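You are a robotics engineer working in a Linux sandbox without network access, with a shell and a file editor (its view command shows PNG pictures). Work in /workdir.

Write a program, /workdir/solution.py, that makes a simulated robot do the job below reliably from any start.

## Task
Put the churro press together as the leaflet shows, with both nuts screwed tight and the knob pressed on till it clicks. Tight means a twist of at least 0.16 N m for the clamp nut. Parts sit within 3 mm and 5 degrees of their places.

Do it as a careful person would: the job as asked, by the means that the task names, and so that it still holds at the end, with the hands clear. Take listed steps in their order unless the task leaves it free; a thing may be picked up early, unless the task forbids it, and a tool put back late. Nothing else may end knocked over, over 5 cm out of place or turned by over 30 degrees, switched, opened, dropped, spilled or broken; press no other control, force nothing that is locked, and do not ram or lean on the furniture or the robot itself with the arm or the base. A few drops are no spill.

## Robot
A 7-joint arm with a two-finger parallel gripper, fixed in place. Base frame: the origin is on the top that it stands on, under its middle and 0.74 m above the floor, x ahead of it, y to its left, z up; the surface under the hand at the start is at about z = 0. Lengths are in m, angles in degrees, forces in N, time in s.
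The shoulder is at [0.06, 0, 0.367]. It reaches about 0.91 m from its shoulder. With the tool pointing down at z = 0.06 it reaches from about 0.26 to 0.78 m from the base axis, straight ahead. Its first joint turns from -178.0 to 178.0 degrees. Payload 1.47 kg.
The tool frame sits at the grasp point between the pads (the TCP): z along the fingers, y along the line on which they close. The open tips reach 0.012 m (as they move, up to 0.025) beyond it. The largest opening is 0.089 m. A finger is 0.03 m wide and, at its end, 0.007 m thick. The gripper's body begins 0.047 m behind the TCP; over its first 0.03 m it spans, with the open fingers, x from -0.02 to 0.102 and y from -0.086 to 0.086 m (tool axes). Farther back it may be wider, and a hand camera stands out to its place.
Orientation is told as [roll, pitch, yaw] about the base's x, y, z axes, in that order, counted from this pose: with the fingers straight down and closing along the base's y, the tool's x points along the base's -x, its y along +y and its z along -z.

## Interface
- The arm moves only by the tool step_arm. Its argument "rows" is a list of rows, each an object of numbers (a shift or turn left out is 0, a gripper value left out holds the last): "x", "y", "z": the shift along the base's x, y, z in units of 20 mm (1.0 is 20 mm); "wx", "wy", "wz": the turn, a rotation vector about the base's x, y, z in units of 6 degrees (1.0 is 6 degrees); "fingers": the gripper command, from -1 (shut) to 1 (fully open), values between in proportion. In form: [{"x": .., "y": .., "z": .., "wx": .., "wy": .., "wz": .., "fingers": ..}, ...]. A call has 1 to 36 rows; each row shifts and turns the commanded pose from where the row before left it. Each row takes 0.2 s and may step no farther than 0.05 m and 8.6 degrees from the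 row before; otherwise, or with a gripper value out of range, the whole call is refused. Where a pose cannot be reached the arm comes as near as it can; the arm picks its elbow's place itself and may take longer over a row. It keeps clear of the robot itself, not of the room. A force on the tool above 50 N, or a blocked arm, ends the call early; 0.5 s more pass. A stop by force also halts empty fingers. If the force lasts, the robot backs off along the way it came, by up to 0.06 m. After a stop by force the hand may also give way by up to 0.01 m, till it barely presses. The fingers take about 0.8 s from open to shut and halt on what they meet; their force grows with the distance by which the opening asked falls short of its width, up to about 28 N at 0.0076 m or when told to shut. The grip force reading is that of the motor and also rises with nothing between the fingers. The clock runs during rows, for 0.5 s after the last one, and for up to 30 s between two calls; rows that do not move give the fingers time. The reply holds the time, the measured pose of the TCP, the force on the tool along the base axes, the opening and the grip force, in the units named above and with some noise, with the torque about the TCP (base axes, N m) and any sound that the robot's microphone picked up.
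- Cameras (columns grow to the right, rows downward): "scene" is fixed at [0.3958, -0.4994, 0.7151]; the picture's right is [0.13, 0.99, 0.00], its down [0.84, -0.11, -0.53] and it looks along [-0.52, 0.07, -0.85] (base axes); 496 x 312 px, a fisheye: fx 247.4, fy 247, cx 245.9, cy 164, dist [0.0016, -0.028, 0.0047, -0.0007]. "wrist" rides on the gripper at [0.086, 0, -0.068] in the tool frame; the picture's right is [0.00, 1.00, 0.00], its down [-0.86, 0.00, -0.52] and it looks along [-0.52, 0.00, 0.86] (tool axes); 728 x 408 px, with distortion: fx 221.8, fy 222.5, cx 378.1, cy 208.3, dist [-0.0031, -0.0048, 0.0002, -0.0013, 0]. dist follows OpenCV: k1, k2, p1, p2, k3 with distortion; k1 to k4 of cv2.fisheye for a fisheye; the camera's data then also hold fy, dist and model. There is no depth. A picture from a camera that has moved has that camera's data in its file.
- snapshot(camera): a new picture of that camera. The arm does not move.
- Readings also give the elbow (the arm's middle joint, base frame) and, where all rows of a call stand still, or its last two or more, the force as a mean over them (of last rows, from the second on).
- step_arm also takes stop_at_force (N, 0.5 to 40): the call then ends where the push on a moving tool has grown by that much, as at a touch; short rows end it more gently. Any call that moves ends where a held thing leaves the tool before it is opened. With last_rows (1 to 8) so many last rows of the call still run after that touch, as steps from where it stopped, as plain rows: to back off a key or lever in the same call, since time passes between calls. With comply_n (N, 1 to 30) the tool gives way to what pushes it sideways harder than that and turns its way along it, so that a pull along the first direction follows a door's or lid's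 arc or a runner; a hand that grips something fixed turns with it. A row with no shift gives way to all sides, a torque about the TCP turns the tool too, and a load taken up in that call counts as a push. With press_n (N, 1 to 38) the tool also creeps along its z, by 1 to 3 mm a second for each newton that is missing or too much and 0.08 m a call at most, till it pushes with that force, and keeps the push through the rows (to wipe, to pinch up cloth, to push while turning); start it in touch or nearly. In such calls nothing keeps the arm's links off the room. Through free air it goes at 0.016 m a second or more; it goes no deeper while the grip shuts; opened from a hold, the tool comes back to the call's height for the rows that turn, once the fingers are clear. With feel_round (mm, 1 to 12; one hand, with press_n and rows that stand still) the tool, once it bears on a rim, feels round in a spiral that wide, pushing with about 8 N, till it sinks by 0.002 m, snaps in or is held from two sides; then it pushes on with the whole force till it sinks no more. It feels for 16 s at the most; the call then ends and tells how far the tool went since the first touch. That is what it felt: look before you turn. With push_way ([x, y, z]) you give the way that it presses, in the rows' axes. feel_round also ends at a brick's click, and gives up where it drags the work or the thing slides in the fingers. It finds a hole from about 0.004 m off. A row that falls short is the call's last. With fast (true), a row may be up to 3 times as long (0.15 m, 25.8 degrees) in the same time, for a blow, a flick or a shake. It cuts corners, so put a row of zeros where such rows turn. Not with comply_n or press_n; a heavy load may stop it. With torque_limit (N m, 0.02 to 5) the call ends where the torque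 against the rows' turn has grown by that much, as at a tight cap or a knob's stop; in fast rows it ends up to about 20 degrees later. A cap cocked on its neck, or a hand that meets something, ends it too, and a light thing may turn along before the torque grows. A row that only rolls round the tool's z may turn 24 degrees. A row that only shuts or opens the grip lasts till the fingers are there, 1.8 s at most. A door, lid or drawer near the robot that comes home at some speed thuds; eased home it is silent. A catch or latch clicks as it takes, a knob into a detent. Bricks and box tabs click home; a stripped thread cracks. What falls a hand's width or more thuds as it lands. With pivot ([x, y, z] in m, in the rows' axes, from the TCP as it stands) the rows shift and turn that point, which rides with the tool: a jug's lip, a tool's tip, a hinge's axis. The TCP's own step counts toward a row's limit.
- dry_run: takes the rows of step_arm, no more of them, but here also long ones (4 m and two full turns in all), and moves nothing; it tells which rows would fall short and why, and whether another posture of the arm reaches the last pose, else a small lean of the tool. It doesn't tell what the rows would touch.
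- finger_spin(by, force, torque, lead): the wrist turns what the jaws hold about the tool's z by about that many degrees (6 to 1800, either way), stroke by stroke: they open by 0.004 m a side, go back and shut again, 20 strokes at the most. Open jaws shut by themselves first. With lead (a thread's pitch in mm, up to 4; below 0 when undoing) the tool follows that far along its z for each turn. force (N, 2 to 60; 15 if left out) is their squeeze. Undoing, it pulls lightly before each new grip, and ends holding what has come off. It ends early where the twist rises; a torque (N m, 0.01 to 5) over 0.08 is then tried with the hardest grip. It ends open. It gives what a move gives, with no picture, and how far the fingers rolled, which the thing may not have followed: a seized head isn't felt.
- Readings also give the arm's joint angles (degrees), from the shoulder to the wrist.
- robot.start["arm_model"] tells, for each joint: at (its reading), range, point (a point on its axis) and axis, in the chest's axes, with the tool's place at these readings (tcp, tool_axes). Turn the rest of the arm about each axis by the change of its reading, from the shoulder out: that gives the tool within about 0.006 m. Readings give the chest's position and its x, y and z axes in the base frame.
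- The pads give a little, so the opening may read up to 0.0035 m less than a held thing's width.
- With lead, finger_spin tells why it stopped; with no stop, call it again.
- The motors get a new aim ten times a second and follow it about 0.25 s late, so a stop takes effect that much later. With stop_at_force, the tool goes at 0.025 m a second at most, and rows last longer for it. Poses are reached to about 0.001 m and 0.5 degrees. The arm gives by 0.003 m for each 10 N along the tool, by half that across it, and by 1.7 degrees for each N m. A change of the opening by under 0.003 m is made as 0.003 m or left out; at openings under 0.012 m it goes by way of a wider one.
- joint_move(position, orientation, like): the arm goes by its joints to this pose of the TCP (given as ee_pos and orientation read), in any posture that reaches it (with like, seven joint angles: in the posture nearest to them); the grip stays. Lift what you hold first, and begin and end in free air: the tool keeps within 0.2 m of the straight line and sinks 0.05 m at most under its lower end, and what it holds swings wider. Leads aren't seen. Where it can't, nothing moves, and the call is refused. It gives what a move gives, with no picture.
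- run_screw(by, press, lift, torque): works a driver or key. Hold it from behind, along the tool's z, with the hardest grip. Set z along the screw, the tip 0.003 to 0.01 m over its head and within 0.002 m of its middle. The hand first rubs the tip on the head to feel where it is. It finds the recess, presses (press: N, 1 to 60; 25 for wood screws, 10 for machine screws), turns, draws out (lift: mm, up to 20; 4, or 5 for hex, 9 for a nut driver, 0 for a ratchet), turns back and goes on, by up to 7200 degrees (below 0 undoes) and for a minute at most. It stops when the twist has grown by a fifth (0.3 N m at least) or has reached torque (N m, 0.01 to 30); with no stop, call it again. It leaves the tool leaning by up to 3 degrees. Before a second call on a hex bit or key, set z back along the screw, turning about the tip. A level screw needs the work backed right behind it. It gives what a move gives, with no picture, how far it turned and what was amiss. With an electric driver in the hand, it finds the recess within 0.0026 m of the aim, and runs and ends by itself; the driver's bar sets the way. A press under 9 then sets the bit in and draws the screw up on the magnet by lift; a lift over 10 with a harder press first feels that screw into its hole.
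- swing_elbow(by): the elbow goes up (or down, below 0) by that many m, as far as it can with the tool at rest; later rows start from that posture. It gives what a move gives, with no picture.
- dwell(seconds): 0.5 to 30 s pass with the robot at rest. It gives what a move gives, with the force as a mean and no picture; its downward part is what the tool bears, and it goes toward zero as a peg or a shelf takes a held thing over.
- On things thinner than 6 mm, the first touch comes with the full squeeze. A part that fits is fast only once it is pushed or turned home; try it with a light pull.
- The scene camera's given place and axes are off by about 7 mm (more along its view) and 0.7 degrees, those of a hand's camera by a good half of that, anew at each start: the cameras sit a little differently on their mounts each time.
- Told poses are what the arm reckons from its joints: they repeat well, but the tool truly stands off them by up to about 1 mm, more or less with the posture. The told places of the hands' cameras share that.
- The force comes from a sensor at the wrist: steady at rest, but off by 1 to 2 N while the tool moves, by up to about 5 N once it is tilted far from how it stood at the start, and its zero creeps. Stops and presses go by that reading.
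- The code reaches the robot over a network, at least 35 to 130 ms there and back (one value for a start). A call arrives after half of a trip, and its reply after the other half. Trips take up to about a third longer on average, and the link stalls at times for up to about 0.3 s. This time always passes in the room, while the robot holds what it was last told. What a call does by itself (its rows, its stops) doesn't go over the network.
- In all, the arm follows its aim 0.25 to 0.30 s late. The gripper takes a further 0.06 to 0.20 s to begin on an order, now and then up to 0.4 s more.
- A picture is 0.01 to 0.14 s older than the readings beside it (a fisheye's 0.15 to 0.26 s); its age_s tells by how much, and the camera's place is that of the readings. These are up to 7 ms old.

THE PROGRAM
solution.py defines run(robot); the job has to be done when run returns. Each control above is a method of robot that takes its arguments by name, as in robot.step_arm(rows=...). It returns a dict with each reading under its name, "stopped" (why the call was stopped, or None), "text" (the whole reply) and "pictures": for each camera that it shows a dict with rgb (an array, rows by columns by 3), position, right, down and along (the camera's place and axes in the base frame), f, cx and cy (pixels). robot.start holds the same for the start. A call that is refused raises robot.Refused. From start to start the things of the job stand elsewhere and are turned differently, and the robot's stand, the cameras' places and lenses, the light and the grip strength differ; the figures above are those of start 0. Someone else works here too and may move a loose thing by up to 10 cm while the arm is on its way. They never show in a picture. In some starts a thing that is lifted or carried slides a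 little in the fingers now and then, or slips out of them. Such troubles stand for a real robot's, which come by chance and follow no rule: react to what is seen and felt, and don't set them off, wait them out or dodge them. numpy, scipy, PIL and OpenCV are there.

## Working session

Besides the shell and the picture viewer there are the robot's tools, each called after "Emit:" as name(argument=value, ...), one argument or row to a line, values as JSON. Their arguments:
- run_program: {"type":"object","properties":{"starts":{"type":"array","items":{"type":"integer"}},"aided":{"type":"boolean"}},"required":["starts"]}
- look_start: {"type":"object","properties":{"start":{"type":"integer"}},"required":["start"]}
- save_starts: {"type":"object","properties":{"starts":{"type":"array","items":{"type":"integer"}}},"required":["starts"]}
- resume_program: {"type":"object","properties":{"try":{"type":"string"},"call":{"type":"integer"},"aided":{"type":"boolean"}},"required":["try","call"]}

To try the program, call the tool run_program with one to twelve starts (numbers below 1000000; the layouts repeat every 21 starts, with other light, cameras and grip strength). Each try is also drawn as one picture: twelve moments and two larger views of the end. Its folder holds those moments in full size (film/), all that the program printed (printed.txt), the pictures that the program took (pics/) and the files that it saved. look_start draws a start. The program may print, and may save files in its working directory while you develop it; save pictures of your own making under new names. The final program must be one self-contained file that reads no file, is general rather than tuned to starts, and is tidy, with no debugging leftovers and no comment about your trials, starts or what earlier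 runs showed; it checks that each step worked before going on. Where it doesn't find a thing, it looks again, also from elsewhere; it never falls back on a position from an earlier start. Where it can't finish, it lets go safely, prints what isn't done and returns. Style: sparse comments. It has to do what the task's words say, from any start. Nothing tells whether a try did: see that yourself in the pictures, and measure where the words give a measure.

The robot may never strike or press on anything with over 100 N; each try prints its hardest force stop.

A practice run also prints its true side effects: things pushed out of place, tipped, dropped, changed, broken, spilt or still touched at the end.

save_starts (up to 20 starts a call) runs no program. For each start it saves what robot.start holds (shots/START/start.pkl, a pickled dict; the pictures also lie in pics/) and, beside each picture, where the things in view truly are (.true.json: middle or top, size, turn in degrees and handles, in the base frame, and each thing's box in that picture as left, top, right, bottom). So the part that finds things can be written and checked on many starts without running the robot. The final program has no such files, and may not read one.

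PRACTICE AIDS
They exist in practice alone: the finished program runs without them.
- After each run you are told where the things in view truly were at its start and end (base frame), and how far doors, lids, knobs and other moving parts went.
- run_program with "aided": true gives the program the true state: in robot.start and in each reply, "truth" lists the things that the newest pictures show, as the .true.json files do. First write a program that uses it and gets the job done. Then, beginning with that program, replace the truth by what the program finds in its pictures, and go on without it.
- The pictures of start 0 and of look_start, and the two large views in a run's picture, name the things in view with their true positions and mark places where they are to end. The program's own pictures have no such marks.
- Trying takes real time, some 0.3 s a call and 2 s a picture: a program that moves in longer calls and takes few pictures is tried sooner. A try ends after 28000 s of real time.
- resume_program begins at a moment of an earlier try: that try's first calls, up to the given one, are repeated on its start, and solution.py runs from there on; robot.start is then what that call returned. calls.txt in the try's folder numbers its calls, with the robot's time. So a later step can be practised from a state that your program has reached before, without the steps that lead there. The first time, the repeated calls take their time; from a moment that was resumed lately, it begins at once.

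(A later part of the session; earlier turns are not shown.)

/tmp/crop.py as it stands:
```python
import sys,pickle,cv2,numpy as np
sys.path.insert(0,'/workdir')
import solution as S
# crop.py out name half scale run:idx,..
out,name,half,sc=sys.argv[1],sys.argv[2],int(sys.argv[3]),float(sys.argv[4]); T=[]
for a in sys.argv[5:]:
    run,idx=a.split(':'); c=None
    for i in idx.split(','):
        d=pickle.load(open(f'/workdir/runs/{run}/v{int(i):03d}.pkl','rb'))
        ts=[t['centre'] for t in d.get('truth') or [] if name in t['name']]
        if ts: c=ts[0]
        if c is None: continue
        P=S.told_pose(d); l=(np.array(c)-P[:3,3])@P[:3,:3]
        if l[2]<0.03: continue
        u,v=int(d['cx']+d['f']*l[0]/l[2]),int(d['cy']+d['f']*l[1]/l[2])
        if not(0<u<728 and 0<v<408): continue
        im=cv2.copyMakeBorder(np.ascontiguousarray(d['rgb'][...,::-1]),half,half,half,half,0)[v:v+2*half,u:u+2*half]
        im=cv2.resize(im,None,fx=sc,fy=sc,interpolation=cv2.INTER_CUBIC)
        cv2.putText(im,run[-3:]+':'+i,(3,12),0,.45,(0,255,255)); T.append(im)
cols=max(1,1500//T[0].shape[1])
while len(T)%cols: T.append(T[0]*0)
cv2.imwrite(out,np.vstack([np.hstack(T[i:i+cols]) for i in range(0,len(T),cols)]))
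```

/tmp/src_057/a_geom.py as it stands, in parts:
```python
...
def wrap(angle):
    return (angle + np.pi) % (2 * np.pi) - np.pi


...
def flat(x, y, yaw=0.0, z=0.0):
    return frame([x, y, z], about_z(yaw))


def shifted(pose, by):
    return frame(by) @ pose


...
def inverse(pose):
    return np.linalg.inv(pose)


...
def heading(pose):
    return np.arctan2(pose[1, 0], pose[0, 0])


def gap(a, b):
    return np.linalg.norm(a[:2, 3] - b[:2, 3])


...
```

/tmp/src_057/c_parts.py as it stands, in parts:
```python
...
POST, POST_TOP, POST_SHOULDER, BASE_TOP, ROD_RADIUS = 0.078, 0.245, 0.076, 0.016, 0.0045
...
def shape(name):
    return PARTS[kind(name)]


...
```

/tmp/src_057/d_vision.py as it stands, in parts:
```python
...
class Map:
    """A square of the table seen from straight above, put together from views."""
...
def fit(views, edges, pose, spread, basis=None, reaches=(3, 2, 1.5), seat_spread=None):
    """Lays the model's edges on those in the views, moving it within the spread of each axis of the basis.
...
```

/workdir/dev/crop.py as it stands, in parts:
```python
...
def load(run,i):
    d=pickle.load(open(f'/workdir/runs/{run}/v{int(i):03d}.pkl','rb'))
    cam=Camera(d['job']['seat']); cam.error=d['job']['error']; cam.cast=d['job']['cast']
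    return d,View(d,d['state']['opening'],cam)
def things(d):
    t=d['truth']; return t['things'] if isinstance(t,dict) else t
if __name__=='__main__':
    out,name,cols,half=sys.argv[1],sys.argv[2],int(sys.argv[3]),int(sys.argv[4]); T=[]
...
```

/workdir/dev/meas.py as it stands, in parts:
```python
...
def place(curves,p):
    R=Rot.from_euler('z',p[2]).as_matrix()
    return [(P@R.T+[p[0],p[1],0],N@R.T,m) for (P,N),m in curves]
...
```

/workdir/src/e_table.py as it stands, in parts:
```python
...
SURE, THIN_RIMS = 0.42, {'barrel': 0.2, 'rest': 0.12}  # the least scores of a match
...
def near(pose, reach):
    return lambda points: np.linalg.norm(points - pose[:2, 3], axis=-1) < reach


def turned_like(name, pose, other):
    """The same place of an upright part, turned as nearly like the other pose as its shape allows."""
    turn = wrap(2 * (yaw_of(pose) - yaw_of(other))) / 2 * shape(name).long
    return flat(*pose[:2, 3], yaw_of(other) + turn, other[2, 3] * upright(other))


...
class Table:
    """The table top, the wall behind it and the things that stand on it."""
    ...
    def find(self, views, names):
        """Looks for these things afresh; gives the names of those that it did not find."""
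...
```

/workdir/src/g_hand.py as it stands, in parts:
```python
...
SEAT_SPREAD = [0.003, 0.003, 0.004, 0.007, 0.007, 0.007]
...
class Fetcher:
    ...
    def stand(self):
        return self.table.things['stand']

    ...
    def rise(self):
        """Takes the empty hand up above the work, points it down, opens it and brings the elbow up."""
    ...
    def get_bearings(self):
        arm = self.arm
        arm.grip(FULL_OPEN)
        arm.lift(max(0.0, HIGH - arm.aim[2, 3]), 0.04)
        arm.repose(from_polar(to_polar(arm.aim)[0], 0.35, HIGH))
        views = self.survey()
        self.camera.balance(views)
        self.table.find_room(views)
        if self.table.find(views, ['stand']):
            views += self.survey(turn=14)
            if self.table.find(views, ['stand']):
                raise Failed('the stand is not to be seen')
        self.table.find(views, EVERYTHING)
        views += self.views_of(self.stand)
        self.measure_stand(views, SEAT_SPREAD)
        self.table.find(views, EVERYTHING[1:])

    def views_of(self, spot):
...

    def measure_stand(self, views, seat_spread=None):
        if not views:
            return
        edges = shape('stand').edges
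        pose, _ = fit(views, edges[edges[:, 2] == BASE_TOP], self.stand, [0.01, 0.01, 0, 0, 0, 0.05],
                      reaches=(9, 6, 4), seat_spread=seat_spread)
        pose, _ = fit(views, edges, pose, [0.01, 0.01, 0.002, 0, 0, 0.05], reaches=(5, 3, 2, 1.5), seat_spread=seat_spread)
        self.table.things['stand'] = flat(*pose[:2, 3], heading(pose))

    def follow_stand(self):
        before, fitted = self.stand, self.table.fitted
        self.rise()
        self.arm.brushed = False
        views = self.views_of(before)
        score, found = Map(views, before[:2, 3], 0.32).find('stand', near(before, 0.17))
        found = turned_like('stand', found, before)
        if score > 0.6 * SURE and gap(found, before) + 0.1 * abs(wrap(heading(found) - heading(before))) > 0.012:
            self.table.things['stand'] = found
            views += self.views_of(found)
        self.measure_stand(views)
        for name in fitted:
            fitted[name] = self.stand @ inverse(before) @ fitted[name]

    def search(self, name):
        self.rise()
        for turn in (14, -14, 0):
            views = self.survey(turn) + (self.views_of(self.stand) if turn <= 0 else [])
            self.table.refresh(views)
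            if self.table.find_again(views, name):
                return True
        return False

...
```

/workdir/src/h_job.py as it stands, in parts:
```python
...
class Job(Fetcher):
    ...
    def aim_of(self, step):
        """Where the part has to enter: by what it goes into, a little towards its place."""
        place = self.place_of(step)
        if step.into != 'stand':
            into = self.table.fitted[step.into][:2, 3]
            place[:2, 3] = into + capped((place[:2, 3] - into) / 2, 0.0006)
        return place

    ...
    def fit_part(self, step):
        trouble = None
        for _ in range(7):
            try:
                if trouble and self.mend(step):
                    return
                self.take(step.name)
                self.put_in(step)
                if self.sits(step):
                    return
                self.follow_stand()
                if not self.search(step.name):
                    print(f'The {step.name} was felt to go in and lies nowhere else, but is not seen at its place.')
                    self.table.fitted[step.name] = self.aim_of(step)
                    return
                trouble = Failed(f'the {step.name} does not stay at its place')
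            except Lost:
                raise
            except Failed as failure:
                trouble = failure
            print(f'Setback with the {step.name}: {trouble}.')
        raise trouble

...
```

View /tmp/a.png

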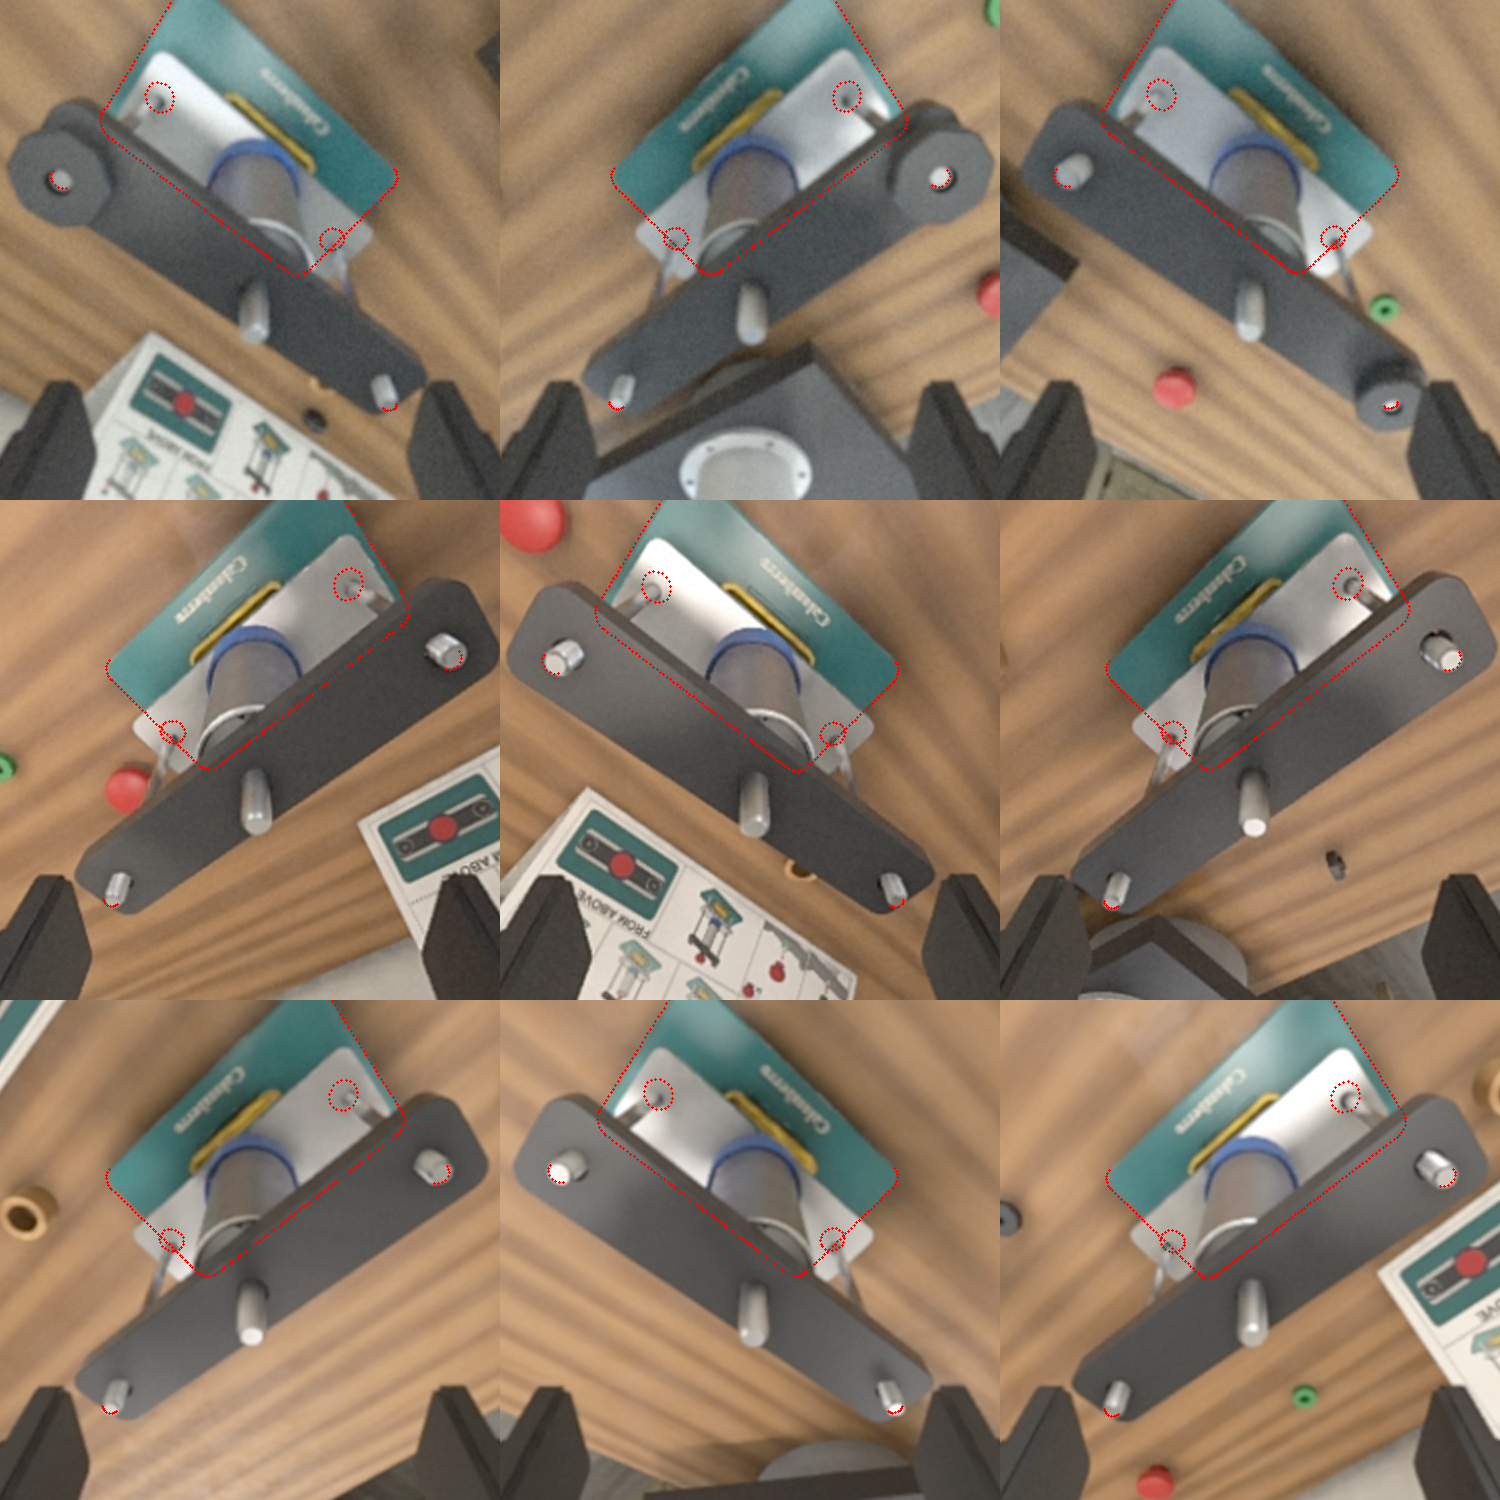

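```bash
cd /workdir; cat > /tmp/fs_test.py <<'E'
import sys; sys.argv=sys.argv[:1]
exec(open('/workdir/dev/crop.py').read().split("if __name__")[0])
cases=pickle.load(open('/tmp/fs.pkl','rb'))
rng=np.random.default_rng(0)
ref={}
def new(views,stand,bar_in_stand):
    edges=shape('stand').edges
    bar=shape('bar').edges
    pose,s1=fit(views,bar,stand@bar_in_stand,[0.01,0.01,0,0,0,0.05],reaches=(16,9,6,4,2))
    pose=pose@inverse(bar_in_stand)
    p2,s2=fit(views,edges[edges[:,2]==POST_TOP],pose,[0.001,0.001,0,0,0,0.01],reaches=(2,1.5))
    return pose,s1,p2,s2
def err(p,r): return np.r_[(p-r)[:2,3]*1e3,np.degrees(wrap(heading(p)-heading(r)))]
for run,vs in cases:
    d,_=load(run,vs[0]); tb=d['job']['table']
    if 'bar' not in tb['fitted']: continue
    views=[load(run,i)[1] for i in vs]
    for v in views: v.camera=views[0].camera
    s=tb['things']['stand']; rel=inverse(s)@tb['fitted']['bar']
    r=ref.setdefault(run,s)
    a,s1,b,s2=new(views,s,rel)
    sc,found=Map(views,r[:2,3],0.32).find('stand',near(r,0.17)); found=turned_like('stand',found,r)
    bad=0
    for k in range(6):
        ang=rng.uniform(0,6.3); p=shifted(b,0.012*np.array([np.cos(ang),np.sin(ang)]))@flat(0,0,rng.uniform(-.05,.05))
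        bad+=abs(err(new(views,p,rel)[2],b)).max()>0.5
    print(run,vs[0],len(tb['fitted']),np.round(err(a,r),1),round(s1,2),np.round(err(b,r),1),round(s2,2),'map',round(sc,2),np.round(err(found,b)),'bad',bad)
E
python3 /tmp/fs_test.py
```

```text
044_start237 118 10 [-0.2 -0.3  0.1] 0.71 [ 0.2 -0.4  0.1] 0.85 map 0.33 [-0.  0. -0.] bad 6
044_start237 121 10 [-0.2 -0.2  0.1] 0.71 [ 0.2 -0.4  0.1] 0.94 map 0.33 [-0.  0. -0.] bad 6
044_start237 124 10 [-0.2 -0.1  0.1] 0.72 [ 0.2 -0.3  0.1] 0.98 map 0.33 [-0.  0. -0.] bad 5
044_start237 127 10 [-0.3 -0.1  0.1] 0.7 [ 0.2 -0.3  0.2] 0.92 map 0.33 [-0.  0. -0.] bad 2
048_start254 84 10 [-0.1 -1.1 -0.1] 0.55 [ 0.1 -1.2 -0.4] 0.79 map 0.33 [-0.  1. -1.] bad 6
048_start258 96 8 [-3.5 -4.2 -0.5] 0.84 [-4.6 -3.7 -0.2] 0.74 map 0.34 [ 1. -0.  0.] bad 3
048_start258 99 8 [-3.5 -4.3 -0.4] 0.85 [-4.6 -3.8 -0.2] 0.74 map 0.36 [ 1. -0.  0.] bad 3
048_start258 102 8 [-3.7 -4.3 -0.5] 0.84 [-4.8 -3.8 -0.3] 0.74 map 0.36 [ 1. -0.  0.] bad 1
048_start258 105 8 [-3.6 -4.3 -0.4] 0.87 [-4.6 -3.8 -0.3] 0.84 map 0.36 [ 1. -0.  0.] bad 4
050_start259 84 8 [ 0.   0.4 -0.1] 0.35 [ 0.6  1.3 -0.3] 0.48 map 0.31 [-1. -1. -1.] bad 4
050_start259 111 8 [-0.1  0.5 -0.1] 0.36 [ 0.5  1.4 -0.2] 0.5 map 0.32 [-0. -1. -1.] bad 6
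050_start259 138 8 [-0.1  0.5 -0.1] 0.33 [ 0.8  0.8 -0.1] 0.35 map 0.31 [-1. -1. -2.] bad 5
050_start259 165 8 [0.  0.7 0. ] 0.34 [ 0.5  1.5 -0.3] 0.48 map 0.31 [-1. -2. -1.] bad 6
050_start260 91 8 [ 0.2  0.6 -0. ] 0.76 [ 0.   0.4 -0.1] 0.7 map 0.32 [-0. -0.  1.] bad 5
050_start260 102 8 [ 0.3  0.6 -0. ] 0.77 [ 0.2  0.4 -0.1] 0.81 map 0.32 [-0. -0.  1.] bad 4
050_start260 106 8 [ 0.2  0.5 -0. ] 0.74 [ 0.1  0.3 -0.1] 0.72 map 0.32 [-0. -0.  1.] bad 4
050_start260 110 8 [ 0.2  0.6 -0. ] 0.77 [-0.   0.2 -0. ] 0.89 map 0.33 [ 0. -0.  1.] bad 3
050_start260 114 8 [0.3 0.7 0. ] 0.77 [ 0.2  0.3 -0. ] 0.8 map 0.33 [-0. -0.  1.] bad 2
050_start261 91 8 [-0.1  0.2  0.1] 0.46 [-0.5 -0.2  0.1] 0.56 map 0.33 [ 0.  0. -0.] bad 5
050_start262 79 9 [-0.   0.3  0.1] 0.71 [-0.1 -0.1 -0.1] 0.59 map 0.34 [0. 0. 0.] bad 5
057_start314 158 9 [-0.7 -0.2 -0.3] 0.51 [-0.4 -0.3 -0.5] 0.73 map 0.33 [ 0.  0. -1.] bad 5
057_start314 198 9 [-1.   1.  -1.7] 0.55 [-1.3 -0.3 -1.3] 0.58 map 0.33 [ 1.  0. -0.] bad 5
057_start314 202 9 [-1.2  1.1 -1.7] 0.56 [-1.5 -0.3 -1.3] 0.65 map 0.33 [ 2.  0. -0.] bad 6
057_start314 206 9 [-1.1  0.8 -1.7] 0.52 [-1.4 -0.5 -1.2] 0.65 map 0.33 [ 1.  0. -0.] bad 5
057_start314 210 9 [-1.4  0.3 -1.4] 0.48 [-1.3 -0.6 -1.1] 0.62 map 0.33 [ 1.  1. -1.] bad 4
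057_start315 204 10 [-1.9  1.1 -0.1] 0.61 [-0.9  0.4 -0.1] 0.92 map 0.33 [ 1. -0. -1.] bad 3
057_start318 167 8 [-0.6 -0.2 -0.2] 0.67 [-0.3 -0.  -0. ] 0.81 map 0.33 [ 0.  0. -1.] bad 3
057_start319 174 9 [-0.2 -0.6  0.3] 0.63 [ 0.1 -0.1  0. ] 0.56 map 0.29 [-0.  0. -2.] bad 3
057_start321 153 10 [-0.5  0.5  0.2] 0.5 [-0.3  0.2 -0. ] 0.94 map 0.33 [ 0. -0.  0.] bad 5
059_start314 130 8 [ 0.1 -0.9  0.1] 0.58 [ 0.2 -0.  -0.1] 0.73 map 0.33 [-0.  0. -2.] bad 4
059_start314 157 8 [ 0.1 -0.9  0.1] 0.56 [ 0.2  0.  -0.2] 0.77 map 0.33 [-0. -0. -1.] bad 5
059_start314 172 8 [-0.5 -1.5 -0.3] 0.23 [ 0.  -0.2 -0.3] 0.73 map 0.33 [-0.  0. -1.] bad 6
059_start314 176 8 [ 0.6 -1.5 -0.6] 0.27 [ 0.4 -0.3 -0.3] 0.75 map 0.33 [ 2.  0. -1.] bad 6
059_start335 243 9 [-0.5 -0.3  0.2] 0.5 [ 0.  -0.3 -0. ] 0.83 map 0.33 [-0.  0. -2.] bad 5
059_start335 283 9 [-0.6 -1.2  0.2] 0.46 [-0.1 -0.3 -0. ] 0.86 map 0.35 [ 0.  0. -2.] bad 5
059_start335 293 9 [-0.5 -1.3  0.3] 0.47 [ 0.1 -0.2 -0.1] 0.89 map 0.34 [-0.  0. -2.] bad 4
059_start335 346 9 [-0.6 -1.5  0.2] 0.5 [ 0.1 -0.9  0. ] 0.57 map 0.33 [-0.  1. -2.] bad 6
```

```bash
cd /workdir; cp -r src /tmp/src_061; python3 - <<'E'
import re
p='src/g_hand.py'; s=open(p).read()
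a=s.index("    def measure_stand("); b=s.index("    def search(")
s=s[:a]+'''    def measure_stand(self, views, guess, seat_spread=None):
        """The stand's pose and how well it matches; once the bar hides the base, by the bar and the posts."""
        edges, spread = shape('stand').edges, np.array([0.01, 0.01, 0, 0, 0, 0.05])
        if 'bar' in self.table.fitted:
            bar = inverse(self.stand) @ self.table.fitted['bar']
            pose, share = fit(views, shape('bar').edges, guess @ bar, spread, reaches=(6, 4, 2))
            pose, _ = fit(views, edges[edges[:, 2] == POST_TOP], pose @ inverse(bar), spread / 8, reaches=(2, 1.5))
        else:
            pose, _ = fit(views, edges[edges[:, 2] == BASE_TOP], guess, spread, reaches=(9, 6, 4), seat_spread=seat_spread)
            spread[2] = 0.002
            pose, share = fit(views, edges, pose, spread, reaches=(5, 3, 2, 1.5), seat_spread=seat_spread)
        return flat(*pose[:2, 3], heading(pose)), share

    def follow_stand(self):
        before, fitted = self.stand, self.table.fitted
        self.rise()
        self.arm.brushed = False
        views = self.views_of(before)
        if not views:
            return
        score, found = Map(views, before[:2, 3], 0.32).find('stand', near(before, 0.17))
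        found = turned_like('stand', found, before) if score > 0.6 * SURE else before
        if gap(found, before) + 0.1 * abs(wrap(heading(found) - heading(before))) > 0.012:
            self.move_stand(found)
            views += self.views_of(found)
        self.move_stand(max((self.measure_stand(views, guess) for guess in (before, found)), key=lambda fit: fit[1])[0])

    def move_stand(self, pose):
        for name, part in self.table.fitted.items():
            self.table.fitted[name] = pose @ inverse(self.stand) @ part
        self.table.things['stand'] = pose

'''+s[b:]
s=s.replace("        before, fitted = self.stand, self.table.fitted\n        self.rise()","        before = self.stand\n        self.rise()")
s=s.replace("key=lambda fit: fit[1])[0])","key=merit)[0])")
s=s.replace("        self.measure_stand(views, SEAT_SPREAD)\n","        self.move_stand(self.measure_stand(views, self.stand, SEAT_SPREAD)[0])\n")
open(p,'w').write(s)
p='src/h_job.py'; s=open(p).read()
s=s.replace("""                if not self.search(step.name):
                    print(f'The {step.name} was felt to go in and lies nowhere else, but is not seen at its place.')
                    self.table.fitted[step.name] = self.aim_of(step)
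                    return
""","""                self.table.fitted[step.name] = self.aim_of(step)
                if not self.search(step.name):
                    print(f'The {step.name} was felt to go in and lies nowhere else, but is not seen at its place.')
                    return
                del self.table.fitted[step.name]
""")
open(p,'w').write(s)
E
grep -n "key=lambda result: result\[" src/*.py; sed -n 1,30p src/a_geom.py
```

```text
src/e_table.py:165:        score, pose = max(results, key=lambda result: result[0])
src/e_table.py:182:            pose = max(results, key=lambda result: result[0], default=(0, None))[1]
src/e_table.py:220:        return max(fits, key=lambda result: result[1])
"""Puts the churro press together, guided by the wrist camera and the force sensor."""
from collections import namedtuple
from contextlib import suppress
from functools import cached_property, lru_cache
from itertools import islice, product

import cv2
import numpy as np
from scipy.ndimage import gaussian_filter1d
from scipy.spatial.transform import Rotation

UP = np.array([0.0, 0.0, 1.0])
DOWN = np.diag([1.0, -1.0, -1.0])  # fingers down, camera towards +x
SHOULDER = np.array([0.06, 0.0, 0.367])
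FULL_OPEN = 0.089


class Failed(Exception):
    """A step did not work."""


# ---------------------------------------------------------------- geometry

def rotation(vector):
    return cv2.Rodrigues(np.asarray(vector, float))[0]


def rotvec(matrix):
    return Rotation.from_matrix(matrix).as_rotvec()
```

```bash
cd /workdir; sed -i 's/key=merit)/key=itemgetter(1))/' src/g_hand.py; sed -i 's/key=lambda result: result\[\([01]\)\]/key=itemgetter(\1)/' src/e_table.py; sed -i 's/^from itertools import islice, product$/from itertools import islice, product\nfrom operator import itemgetter/' src/a_geom.py; awk 'length>124' src/*.py
cat > /tmp/fs_test2.py <<'E'
import sys; sys.argv=sys.argv[:1]
exec(open('/workdir/dev/crop.py').read().split("if __name__")[0])
import copy
cases=pickle.load(open('/tmp/fs.pkl','rb'))
rng=np.random.default_rng(0)
ref={}
def err(p,r): return np.r_[(p-r)[:2,3]*1e3,np.degrees(wrap(heading(p)-heading(r)))]
class A: brushed=False
def follow(views,tb,before):
    j=Job.__new__(Job); j.arm=A(); j.table=Table(); j.table.__dict__.update(copy.deepcopy(tb)); j.move_stand(before)
    j.rise=lambda:None; it=iter([list(views),[]]); j.views_of=lambda s:next(it)
    j.follow_stand(); return j.stand
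seen={}
for run,vs in cases:
    d,_=load(run,vs[0]); tb=d['job']['table']
    key=(run,'bar' in tb['fitted']); seen[key]=seen.get(key,0)+1
    if seen[key]>(2 if key[1] else 1): continue
    views=[load(run,i)[1] for i in vs]
    for v in views: v.camera=views[0].camera
    s=tb['things']['stand']
    t=[x for x in things(d) if x['name']=='press stand'][0]['centre']
    b=follow(views,tb,s); es=[]
    for k in range(5):
        ang=rng.uniform(0,6.3); p=shifted(b,rng.uniform(0.002,0.02)*np.array([np.cos(ang),np.sin(ang)]))@flat(0,0,rng.uniform(-.08,.08))
        es.append(abs(err(follow(views,tb,p),b)).max())
    print(run,vs[0],len(tb['fitted']),np.round(err(b,s),1),np.round((b[:2,3]-t[:2])*1e3,1),np.round(es,1))
E
python3 /tmp/fs_test2.py
```

```text
040_start206 68 6 [-0.1 -0.3 -0. ] [-1.2  0.3] [0. 0. 0. 0. 0.]
040_start211 60 5 [ 0.2  0.1 -0.1] [0.2 0.7] [0. 0. 0. 0. 0.]
044_start237 118 10 [ 0.2 -0.4  0.1] [-0.7  0.6] [0. 0. 0. 0. 0.]
044_start237 121 10 [ 0.3 -0.1 -0. ] [-0.7  0.5] [0. 0. 0. 0. 0.]
044_start242 51 5 [-0.2  0.   0. ] [-0.8  1. ] [0. 0. 0. 0. 0.]
048_start254 84 10 [ 0.1 -1.2 -0.3] [-0.2 -0.1] [0. 0. 0. 0. 0.]
048_start255 84 2 [ 0.2 -0.1  0. ] [0.1 0.7] [0. 0. 0. 0. 0.]
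048_start258 96 8 [-4.6 -3.7 -0.2] [1.  0.3] [0. 0. 0. 0. 0.]
048_start258 99 8 [-13.3   0.1   0.2] [1.  0.1] [0. 0. 0. 0. 0.]
050_start259 84 8 [ 0.6  1.4 -0.3] [1.4 1.2] [0.  0.  0.1 0.  0. ]
050_start259 111 8 [ 0.1  1.  -0.1] [1.3 1.3] [0. 0. 0. 0. 0.]
050_start260 91 8 [ 0.   0.4 -0.1] [ 0.4 -0.2] [0. 0. 0. 0. 0.]
050_start260 102 8 [0.5 0.5 0.1] [ 0.6 -0.2] [0. 0. 0. 0. 0.]
050_start261 91 8 [-0.5 -0.2  0.1] [0.3 0.4] [0. 0. 0. 0. 0.]
050_start262 79 9 [-0.1 -0.1 -0. ] [0.2 0.3] [0. 0. 0. 0. 0.]
051_start263 98 6 [ 0.2 -0.   0. ] [-0.2  0.3] [0. 0. 0. 0. 0.]
051_start267 46 0 [-0.1  0.1 -0. ] [-0.4 -0.1] [0. 0. 0. 0. 0.]
052_start267 112 3 [ 14.2 -63.5 -16.3] [-0.1  0.3] [0. 0. 0. 0. 0.]
054_start284 120 5 [-0.2  0.   0. ] [-1.6  0.5] [0. 0. 0. 0. 0.]
054_start289 135 6 [-0.  0.  0.] [-0.4  1.1] [0. 0. 0. 0. 0.]
056_start304 23 0 [ 0.1  0.  -0. ] [-0.1  0.2] [0. 0. 0. 0. 0.]
056_start305 79 4 [-0.2  0.2  0.1] [ 0.4 -0.3] [0. 0. 0. 0. 0.]
056_start310 42 1 [-0.  -0.2  0. ] [ 0.5 -0.5] [0. 0. 0. 0. 0.]
057_start314 158 9 [-0.4 -0.2 -0.4] [-0.6 -1.1] [0.1 0.1 0.  0.  0.1]
057_start314 198 9 [-1.2 -0.3 -1.1] [-0.6 -0.4] [0.  0.  0.  0.1 0.1]
057_start315 204 10 [-0.8  0.4 -0.1] [ 0.5 -0.8] [0. 0. 0. 0. 0.]
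057_start318 167 8 [-0.3 -0.  -0.1] [-0.8  0.2] [0. 0. 0. 0. 0.]
057_start319 174 9 [ 0.2 -0.   0.1] [ 0.6 -0.2] [0. 0. 0. 0. 0.]
057_start320 59 2 [ 0.  -0.2 -0. ] [ 0.9 -0.2] [0. 0. 0. 0. 0.]
057_start321 36 1 [ 0.2  0.1 -0.1] [-0.3 -0.3] [0. 0. 0. 0. 0.]
057_start321 153 10 [-0.2  0.2  0. ] [-0.5 -0.1] [0. 0. 0. 0. 0.]
057_start322 38 2 [ 0.1  0.  -0.1] [ 0.5 -0.3] [0. 0. 0. 0. 0.]
059_start314 130 8 [ 0.2  0.  -0.1] [-1.1 -0.8] [0. 0. 0. 0. 0.]
059_start314 157 8 [-0.   0.2  0. ] [-1.1 -0.8] [0. 0. 0. 0. 0.]
059_start335 77 1 [-0.2  0.  -0. ] [-0.6  0.7] [0. 0. 0. 0. 0.]
059_start335 243 9 [ 0.1 -0.3 -0. ] [-0.5  0.3] [0. 0. 0. 0. 0.]
059_start335 283 9 [-5.  -0.4  1.3] [-0.6  0.4] [0.  0.1 0.  0.1 0.1]
059_start336 49 3 [ 4.7 -1.  -2.5] [ 1.2 -1. ] [0. 0. 0. 0. 0.]
```

```bash
cd /workdir; sed -n 30,200p src/a_geom.py; cat src/b_arm.py
```

```text
    return Rotation.from_matrix(matrix).as_rotvec()


def about_z(angle):
    return rotation(UP * angle)


def wrap(angle):
    return (angle + np.pi) % (2 * np.pi) - np.pi


def unit(vector):
    return vector / max(np.linalg.norm(vector), 1e-9)


def capped(vector, length):
    return unit(vector) * min(np.linalg.norm(vector), length)


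def frame(position, axes=None):
    pose = np.eye(4)
    pose[:len(position), 3] = position
    if axes is not None:
        pose[:3, :3] = axes
    return pose


def flat(x, y, yaw=0.0, z=0.0):
    return frame([x, y, z], about_z(yaw))


def shifted(pose, by):
    return frame(by) @ pose


def raised(pose, by):
    return shifted(pose, UP * by)


def inverse(pose):
    return np.linalg.inv(pose)


def apply(pose, points):
    return np.asarray(points) @ pose[:3, :3].T + pose[:3, 3]


def heading(pose):
    return np.arctan2(pose[1, 0], pose[0, 0])


def gap(a, b):
    return np.linalg.norm(a[:2, 3] - b[:2, 3])


def swing(start, end):
    """The shortest rotation vector from one direction to another."""
    axis = np.cross(start, end)
    return unit(axis) * np.arctan2(np.linalg.norm(axis), start @ end)


def to_polar(pose):
    """Azimuth, radius, height, radial and sideways lean, and wrist roll of a tool pose."""
    x, y = pose[:2, 3] - SHOULDER[:2]
    azimuth = np.arctan2(y, x)
    local = about_z(-azimuth) @ pose[:3, :3]
    lean = swing(-UP, local[:, 2])
    roll = heading(rotation(-lean) @ local)
    return np.array([azimuth, np.hypot(x, y), pose[2, 3], -lean[1], lean[0], roll])


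def from_polar(azimuth, radius, height, outward=0.0, sideways=0.0, roll=0.0):
    turn = about_z(azimuth)
    axes = turn @ rotation([sideways, -outward, 0]) @ about_z(roll) @ DOWN
    return frame(turn @ [radius, 0, height] + [*SHOULDER[:2], 0], axes)


# ---------------------------------------------------------------- the robot's body

UPPER_ARM, FOREARM, FOREARM_BEND = 0.2977, 0.3512, np.radians(12.75)
WRIST_BACK, WRIST_ASIDE, STRETCH = 0.2467, 0.076, 0.644
Posture = namedtuple('Posture', 'joints spheres')


def posture(pose):
    """Joint angles and link spheres for a tool pose with the elbow up; None out of reach."""
    along = pose[:3, 2]
    bend = pose[:3, 3] - WRIST_BACK * along
    outward = unit((bend - SHOULDER) * [1, 1, 0])
    aside = unit(outward - outward @ along * along)
    for _ in range(6):
        wrist = bend - WRIST_ASIDE * aside
        span = wrist - SHOULDER
        outward = unit(span * [1, 1, 0])
        length = np.clip(np.linalg.norm(span), 0.14, STRETCH)
        pitch = np.arctan2(span @ outward, span[2])
        upper = pitch - np.arccos((UPPER_ARM ** 2 + length ** 2 - FOREARM ** 2) / (2 * UPPER_ARM * length))
        lower = pitch + np.arccos((FOREARM ** 2 + length ** 2 - UPPER_ARM ** 2) / (2 * FOREARM * length))
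        lower += FOREARM_BEND
        forearm = np.sin(lower) * outward + np.cos(lower) * UP
        aside = unit(0.1 * aside + np.sign(forearm @ aside) * (forearm - forearm @ along * along))
    hinge, level = np.cross(aside, along), np.cross(UP, outward)
    if not 0.09 < np.linalg.norm(span) < STRETCH or hinge @ level < 0.3:
        return None
    joints = np.degrees([np.arctan2(outward[1], outward[0]), upper - 0.177, 0, lower - upper + 0.177,
                         np.arctan2(np.cross(level, hinge) @ forearm, level @ hinge),
                         np.arctan2(forearm @ aside, forearm @ along),
                         np.arctan2(-aside @ pose[:3, 1], aside @ pose[:3, 0])])
    elbow = SHOULDER + UPPER_ARM * (np.sin(upper) * outward + np.cos(upper) * UP)
    spheres = [[*elbow, 0.065], [*bend, 0.042], [*(bend + wrist) / 2, 0.042]]
    spheres += [[*wrist + hinge * side, 0.04] for side in (-0.04, 0.04)]
    spheres += [[*wrist - forearm * back, min(0.04 + back / 4, 0.052)] for back in np.arange(0, 0.33, 0.025)]
    return Posture(joints, np.array(spheres))


def tip_reach(opening):
    """How far the fingertips stand beyond the TCP."""
    return np.interp(opening, [0, 0.018, 0.036, 0.053, 0.071, 0.089],
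                     [0.0246, 0.0251, 0.0245, 0.0225, 0.0183, 0.0123])


@lru_cache(maxsize=None)
def finger_spheres(opening):
    tip = tip_reach(opening)
    profile = [(0.0035, 0.0035, 0.0035), (0.0035, 0.01, 0.0035), (0.006, 0.018, 0.006), (0.007, 0.028, 0.007),
               (0.011, 0.042, 0.011), (0.02, 0.058, 0.013), (0.029, 0.075, 0.014)]
    return np.array([[x * (0.016 - size), side * (opening / 2 + out), tip - back, size]
                     for out, back, size in profile for side in (-1, 1) for x in (-1, -0.33, 0.33, 1)])


HAND_SPHERES = np.array(
    [[0, y, -0.067, 0.021] for y in np.linspace(-0.04, 0.04, 5)]
    + [[0, y, z, 0.038] for y in (-0.018, 0, 0.018) for z in (-0.1, -0.125)]
    + [[0, 0, z, 0.05] for z in (-0.15, -0.175)] + [[0, 0, z, 0.042] for z in (-0.2, -0.225)]
    + [[x, 0, z, 0.008] for x in np.arange(0.03, 0.09, 0.01) for z in (-0.062, -0.085)]
    + [[0.1, 0, -0.066, 0.02], [0.1, 0, -0.082, 0.018], [-0.04, 0, -0.098, 0.021], [-0.04, 0, -0.112, 0.021]])


def placed(pose, spheres):
    return np.c_[apply(pose, spheres[:, :3]), spheres[:, 3]]


def column(pose, half, top, corner=0.0, at=(0, 0), bottom=-1.0):
    """An obstacle: an upright box with rounded corners."""
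    x, y, _ = apply(pose, [*at, 0])
    return [x, y, heading(pose), half[0] - corner, half[1] - corner, corner, top, bottom]


def pillar(pose, radius, top, at=(0, 0)):
    return column(pose, (radius, radius), top, radius, at)


def clearance(spheres, columns):
    if not len(columns):
        return 1.0
    x, y, yaw, half_x, half_y, corner, top, bottom = np.array(columns).T
    dx, dy = spheres[:, :1] - x, spheres[:, 1:2] - y
    u = abs(dx * np.cos(yaw) + dy * np.sin(yaw)) - half_x
    v = abs(dy * np.cos(yaw) - dx * np.sin(yaw)) - half_y
    side = np.hypot(u.clip(0), v.clip(0)) + np.maximum(u, v).clip(None, 0) - corner
    over = np.maximum(spheres[:, 2:3] - top, bottom - spheres[:, 2:3])
    distance = np.hypot(side.clip(0), over.clip(0)) + np.maximum(side, over).clip(None, 0)
    return (distance - spheres[:, 3:]).min()


MOUNT = [column(flat(0, 0.04), (0.138, 0.17), 0.1, bottom=0.055), pillar(flat(0, 0), 0.125, 0.1),
         pillar(flat(*SHOULDER[:2]), 0.066, 0.42), pillar(flat(-0.1, 0.19), 0.05, 1.0)]


# ---------------------------------------------------------------- moving

class Refusal(Failed):
    """The robot did not take a call."""


def rows_along(start, poses):
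    rows = []
    for pose in poses:
        shift = (pose[:3, 3] - start[:3, 3]) / 0.02
        turn = np.degrees(rotvec(pose[:3, :3] @ start[:3, :3].T)) / 6
        rows.append(dict(zip(('x', 'y', 'z', 'wx', 'wy', 'wz'), map(float, [*shift, *turn]))))
        start = pose
    return rows


def between(start, end, step):
    shift, turn = end[:3, 3] - start[:3, 3], rotvec(end[:3, :3] @ start[:3, :3].T)
    count = int(max(np.linalg.norm(shift) / step, np.linalg.norm(turn) / 0.145) + 0.999) or 1
    return [frame(start[:3, 3] + shift * s, rotation(turn * s) @ start[:3, :3])
            for s in np.arange(1, count + 1) / count]


def within_reach(polar):
    """The pose, drawn in or pushed out as far as the arm needs it."""
    polar = np.array(polar)
    polar[1] = max(polar[1], np.interp(polar[2], [0.08, 0.28], [0.0, 0.22]))
    pose = from_polar(*polar)
    while posture(pose) is None and np.linalg.norm(apply(pose, -WRIST_BACK * UP) - SHOULDER) > 0.6 and polar[1] > 0.4:
        polar[1] -= 0.004
        pose = from_polar(*polar)
    return pose


def leg(start, end):
    """Poses round the base from one polar pose to another, with the wrist inside its range."""
    change = end - start
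    shift = np.linalg.norm(change[:3] * [max(start[1], end[1]), 1, 1])
    turn = abs(change[0] + change[5]) + np.hypot(*change[3:5])
    count = int(max(shift / 0.042, turn / 0.135, abs(change[5]) / 0.2) + 0.99)
    return [within_reach(start + change * step / count) for step in range(1, count + 1)]


def route(start, end, height, inside=1.0, erect=False):
    """The poses up to a height, across and down. It turns no farther out than inside, if erect with no lean."""
    a, b = to_polar(start), to_polar(end)
    turning = (0.32 if abs(a[0] - b[0]) > 0.3 else 0, inside)  # the elbow strays in tight turns
    corners = [np.r_[p[0], np.clip(p[1], *radii), max(p[2], height), p[3:5] * lean, p[5]] for p, radii, lean
               in ((a, (0, 1), 1), (a, turning, not erect), (b, turning, not erect), (b, (0, 1), 1))]
    across = [pose for p, q in zip(corners, corners[1:]) for pose in leg(p, q)]
    return leg(a, corners[0]), across, leg(corners[-1], b)[:-1] + [end]


def stages(poses):
    """Cuts a route wherever it has turned so far round the base that the elbow may have strayed."""
    azimuths, first = [to_polar(pose)[0] for pose in poses], 0
    for last, azimuth in enumerate(azimuths):
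        limit = 0.12 if abs(azimuths[-1] - azimuth) < 0.002 else 0.4
        if abs(azimuth - azimuths[first]) > limit or last in (first + 13, len(poses) - 1):
            yield poses[first:last + 1]
            first = last + 1


def euler(pose):
    return Rotation.from_matrix(pose[:3, :3] @ np.diag([-1, 1, -1])).as_euler('xyz', degrees=True).tolist()


class Arm:
    def __init__(self, robot):
        self.robot = robot
        self.reading = robot.start
        self.aim = self.pose
        self.holding = self.clicked = self.brushed = False

    @property
    def pose(self):
        axes = Rotation.from_euler('xyz', self.reading['orientation'], degrees=True).as_matrix()
        return frame(self.reading['ee_pos'], axes @ np.diag([-1, 1, -1]))

    @property
    def opening(self):
        return self.reading['opening']

    @property
    def bumped(self):
        return any(word in (self.reading['stopped'] or '') for word in ('force', 'blocked'))

    def call(self, control, **arguments):
        try:
            self.reading = getattr(self.robot, control)(**arguments)
        except self.robot.Refused as refusal:
            raise Refusal(f'the robot refused a move ({refusal})')
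        self.clicked |= any(f'heard: {sound}' in self.reading['text'] for sound in ('snap', 'click'))
        self.brushed |= 'leant on' in self.reading['text']
        if self.holding and 'left the tool' in self.reading['text']:
            self.aim, self.holding = self.pose, False
            raise Failed('the part slipped out of the fingers')

    def follow(self, poses, still=0, **options):
        """Runs through the poses; False if the arm was stopped or fell short."""
        poses = [step for a, b in zip([self.aim] + poses, poses) for step in between(a, b, 0.049)]
        poses += poses[-1:] * still
        for first in range(0, len(poses), 36):
            batch = poses[first:first + 36]
            self.call('step_arm', rows=rows_along(self.aim, batch), **options)
            self.aim = batch[-1]
            if self.reading['stopped'] or np.linalg.norm(self.pose[:3, 3] - self.aim[:3, 3]) > 0.004:
                self.aim = self.pose
                return False
        return True

    def move(self, pose, step=0.04, **options):
        return self.follow(between(self.aim, pose, step), **options)

    def lift(self, by, step=0.02):
        return self.move(raised(self.aim, by), step)

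    def can_follow(self, poses, opening):
        rows = rows_along(self.aim, poses[::-int(len(poses) / 30 + 1)][::-1])
        rows[0]['fingers'] = 2 * opening / FULL_OPEN - 1
        try:
            return 'fall short' not in self.robot.dry_run(rows=rows)['text']
        except self.robot.Refused:
            return False

    def repose(self, pose):
        """Goes by the joints to the pose, with the elbow up."""
        with suppress(Refusal):
            self.call('joint_move', position=pose[:3, 3].tolist(), orientation=euler(pose),
                      like=posture(pose).joints.tolist())
            self.aim = pose

    @property
    def drift(self):
        """How many degrees the joints are off the planned posture."""
        plan = posture(self.aim)
        return abs(plan.joints - self.reading['joint angles']).max() if plan else 0.0

    def straighten(self):
        """Brings the elbow back up; a large change of posture has to wait till the hand is empty and high."""
        if 12 < self.drift < (35 if self.holding else 60 if self.aim[2, 3] < 0.4 else 360):
            self.repose(self.aim)

    def grip(self, opening):
        self.call('step_arm', rows=[{'fingers': float(np.clip(2 * opening / FULL_OPEN - 1, -1, 1))}])

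    def grips(self, width):
        return abs(self.opening - width) < min(0.004, width / 2) and self.reading['finger_force'] > 5

    def rest(self, seconds=0.5):
        self.call('dwell', seconds=seconds)
```

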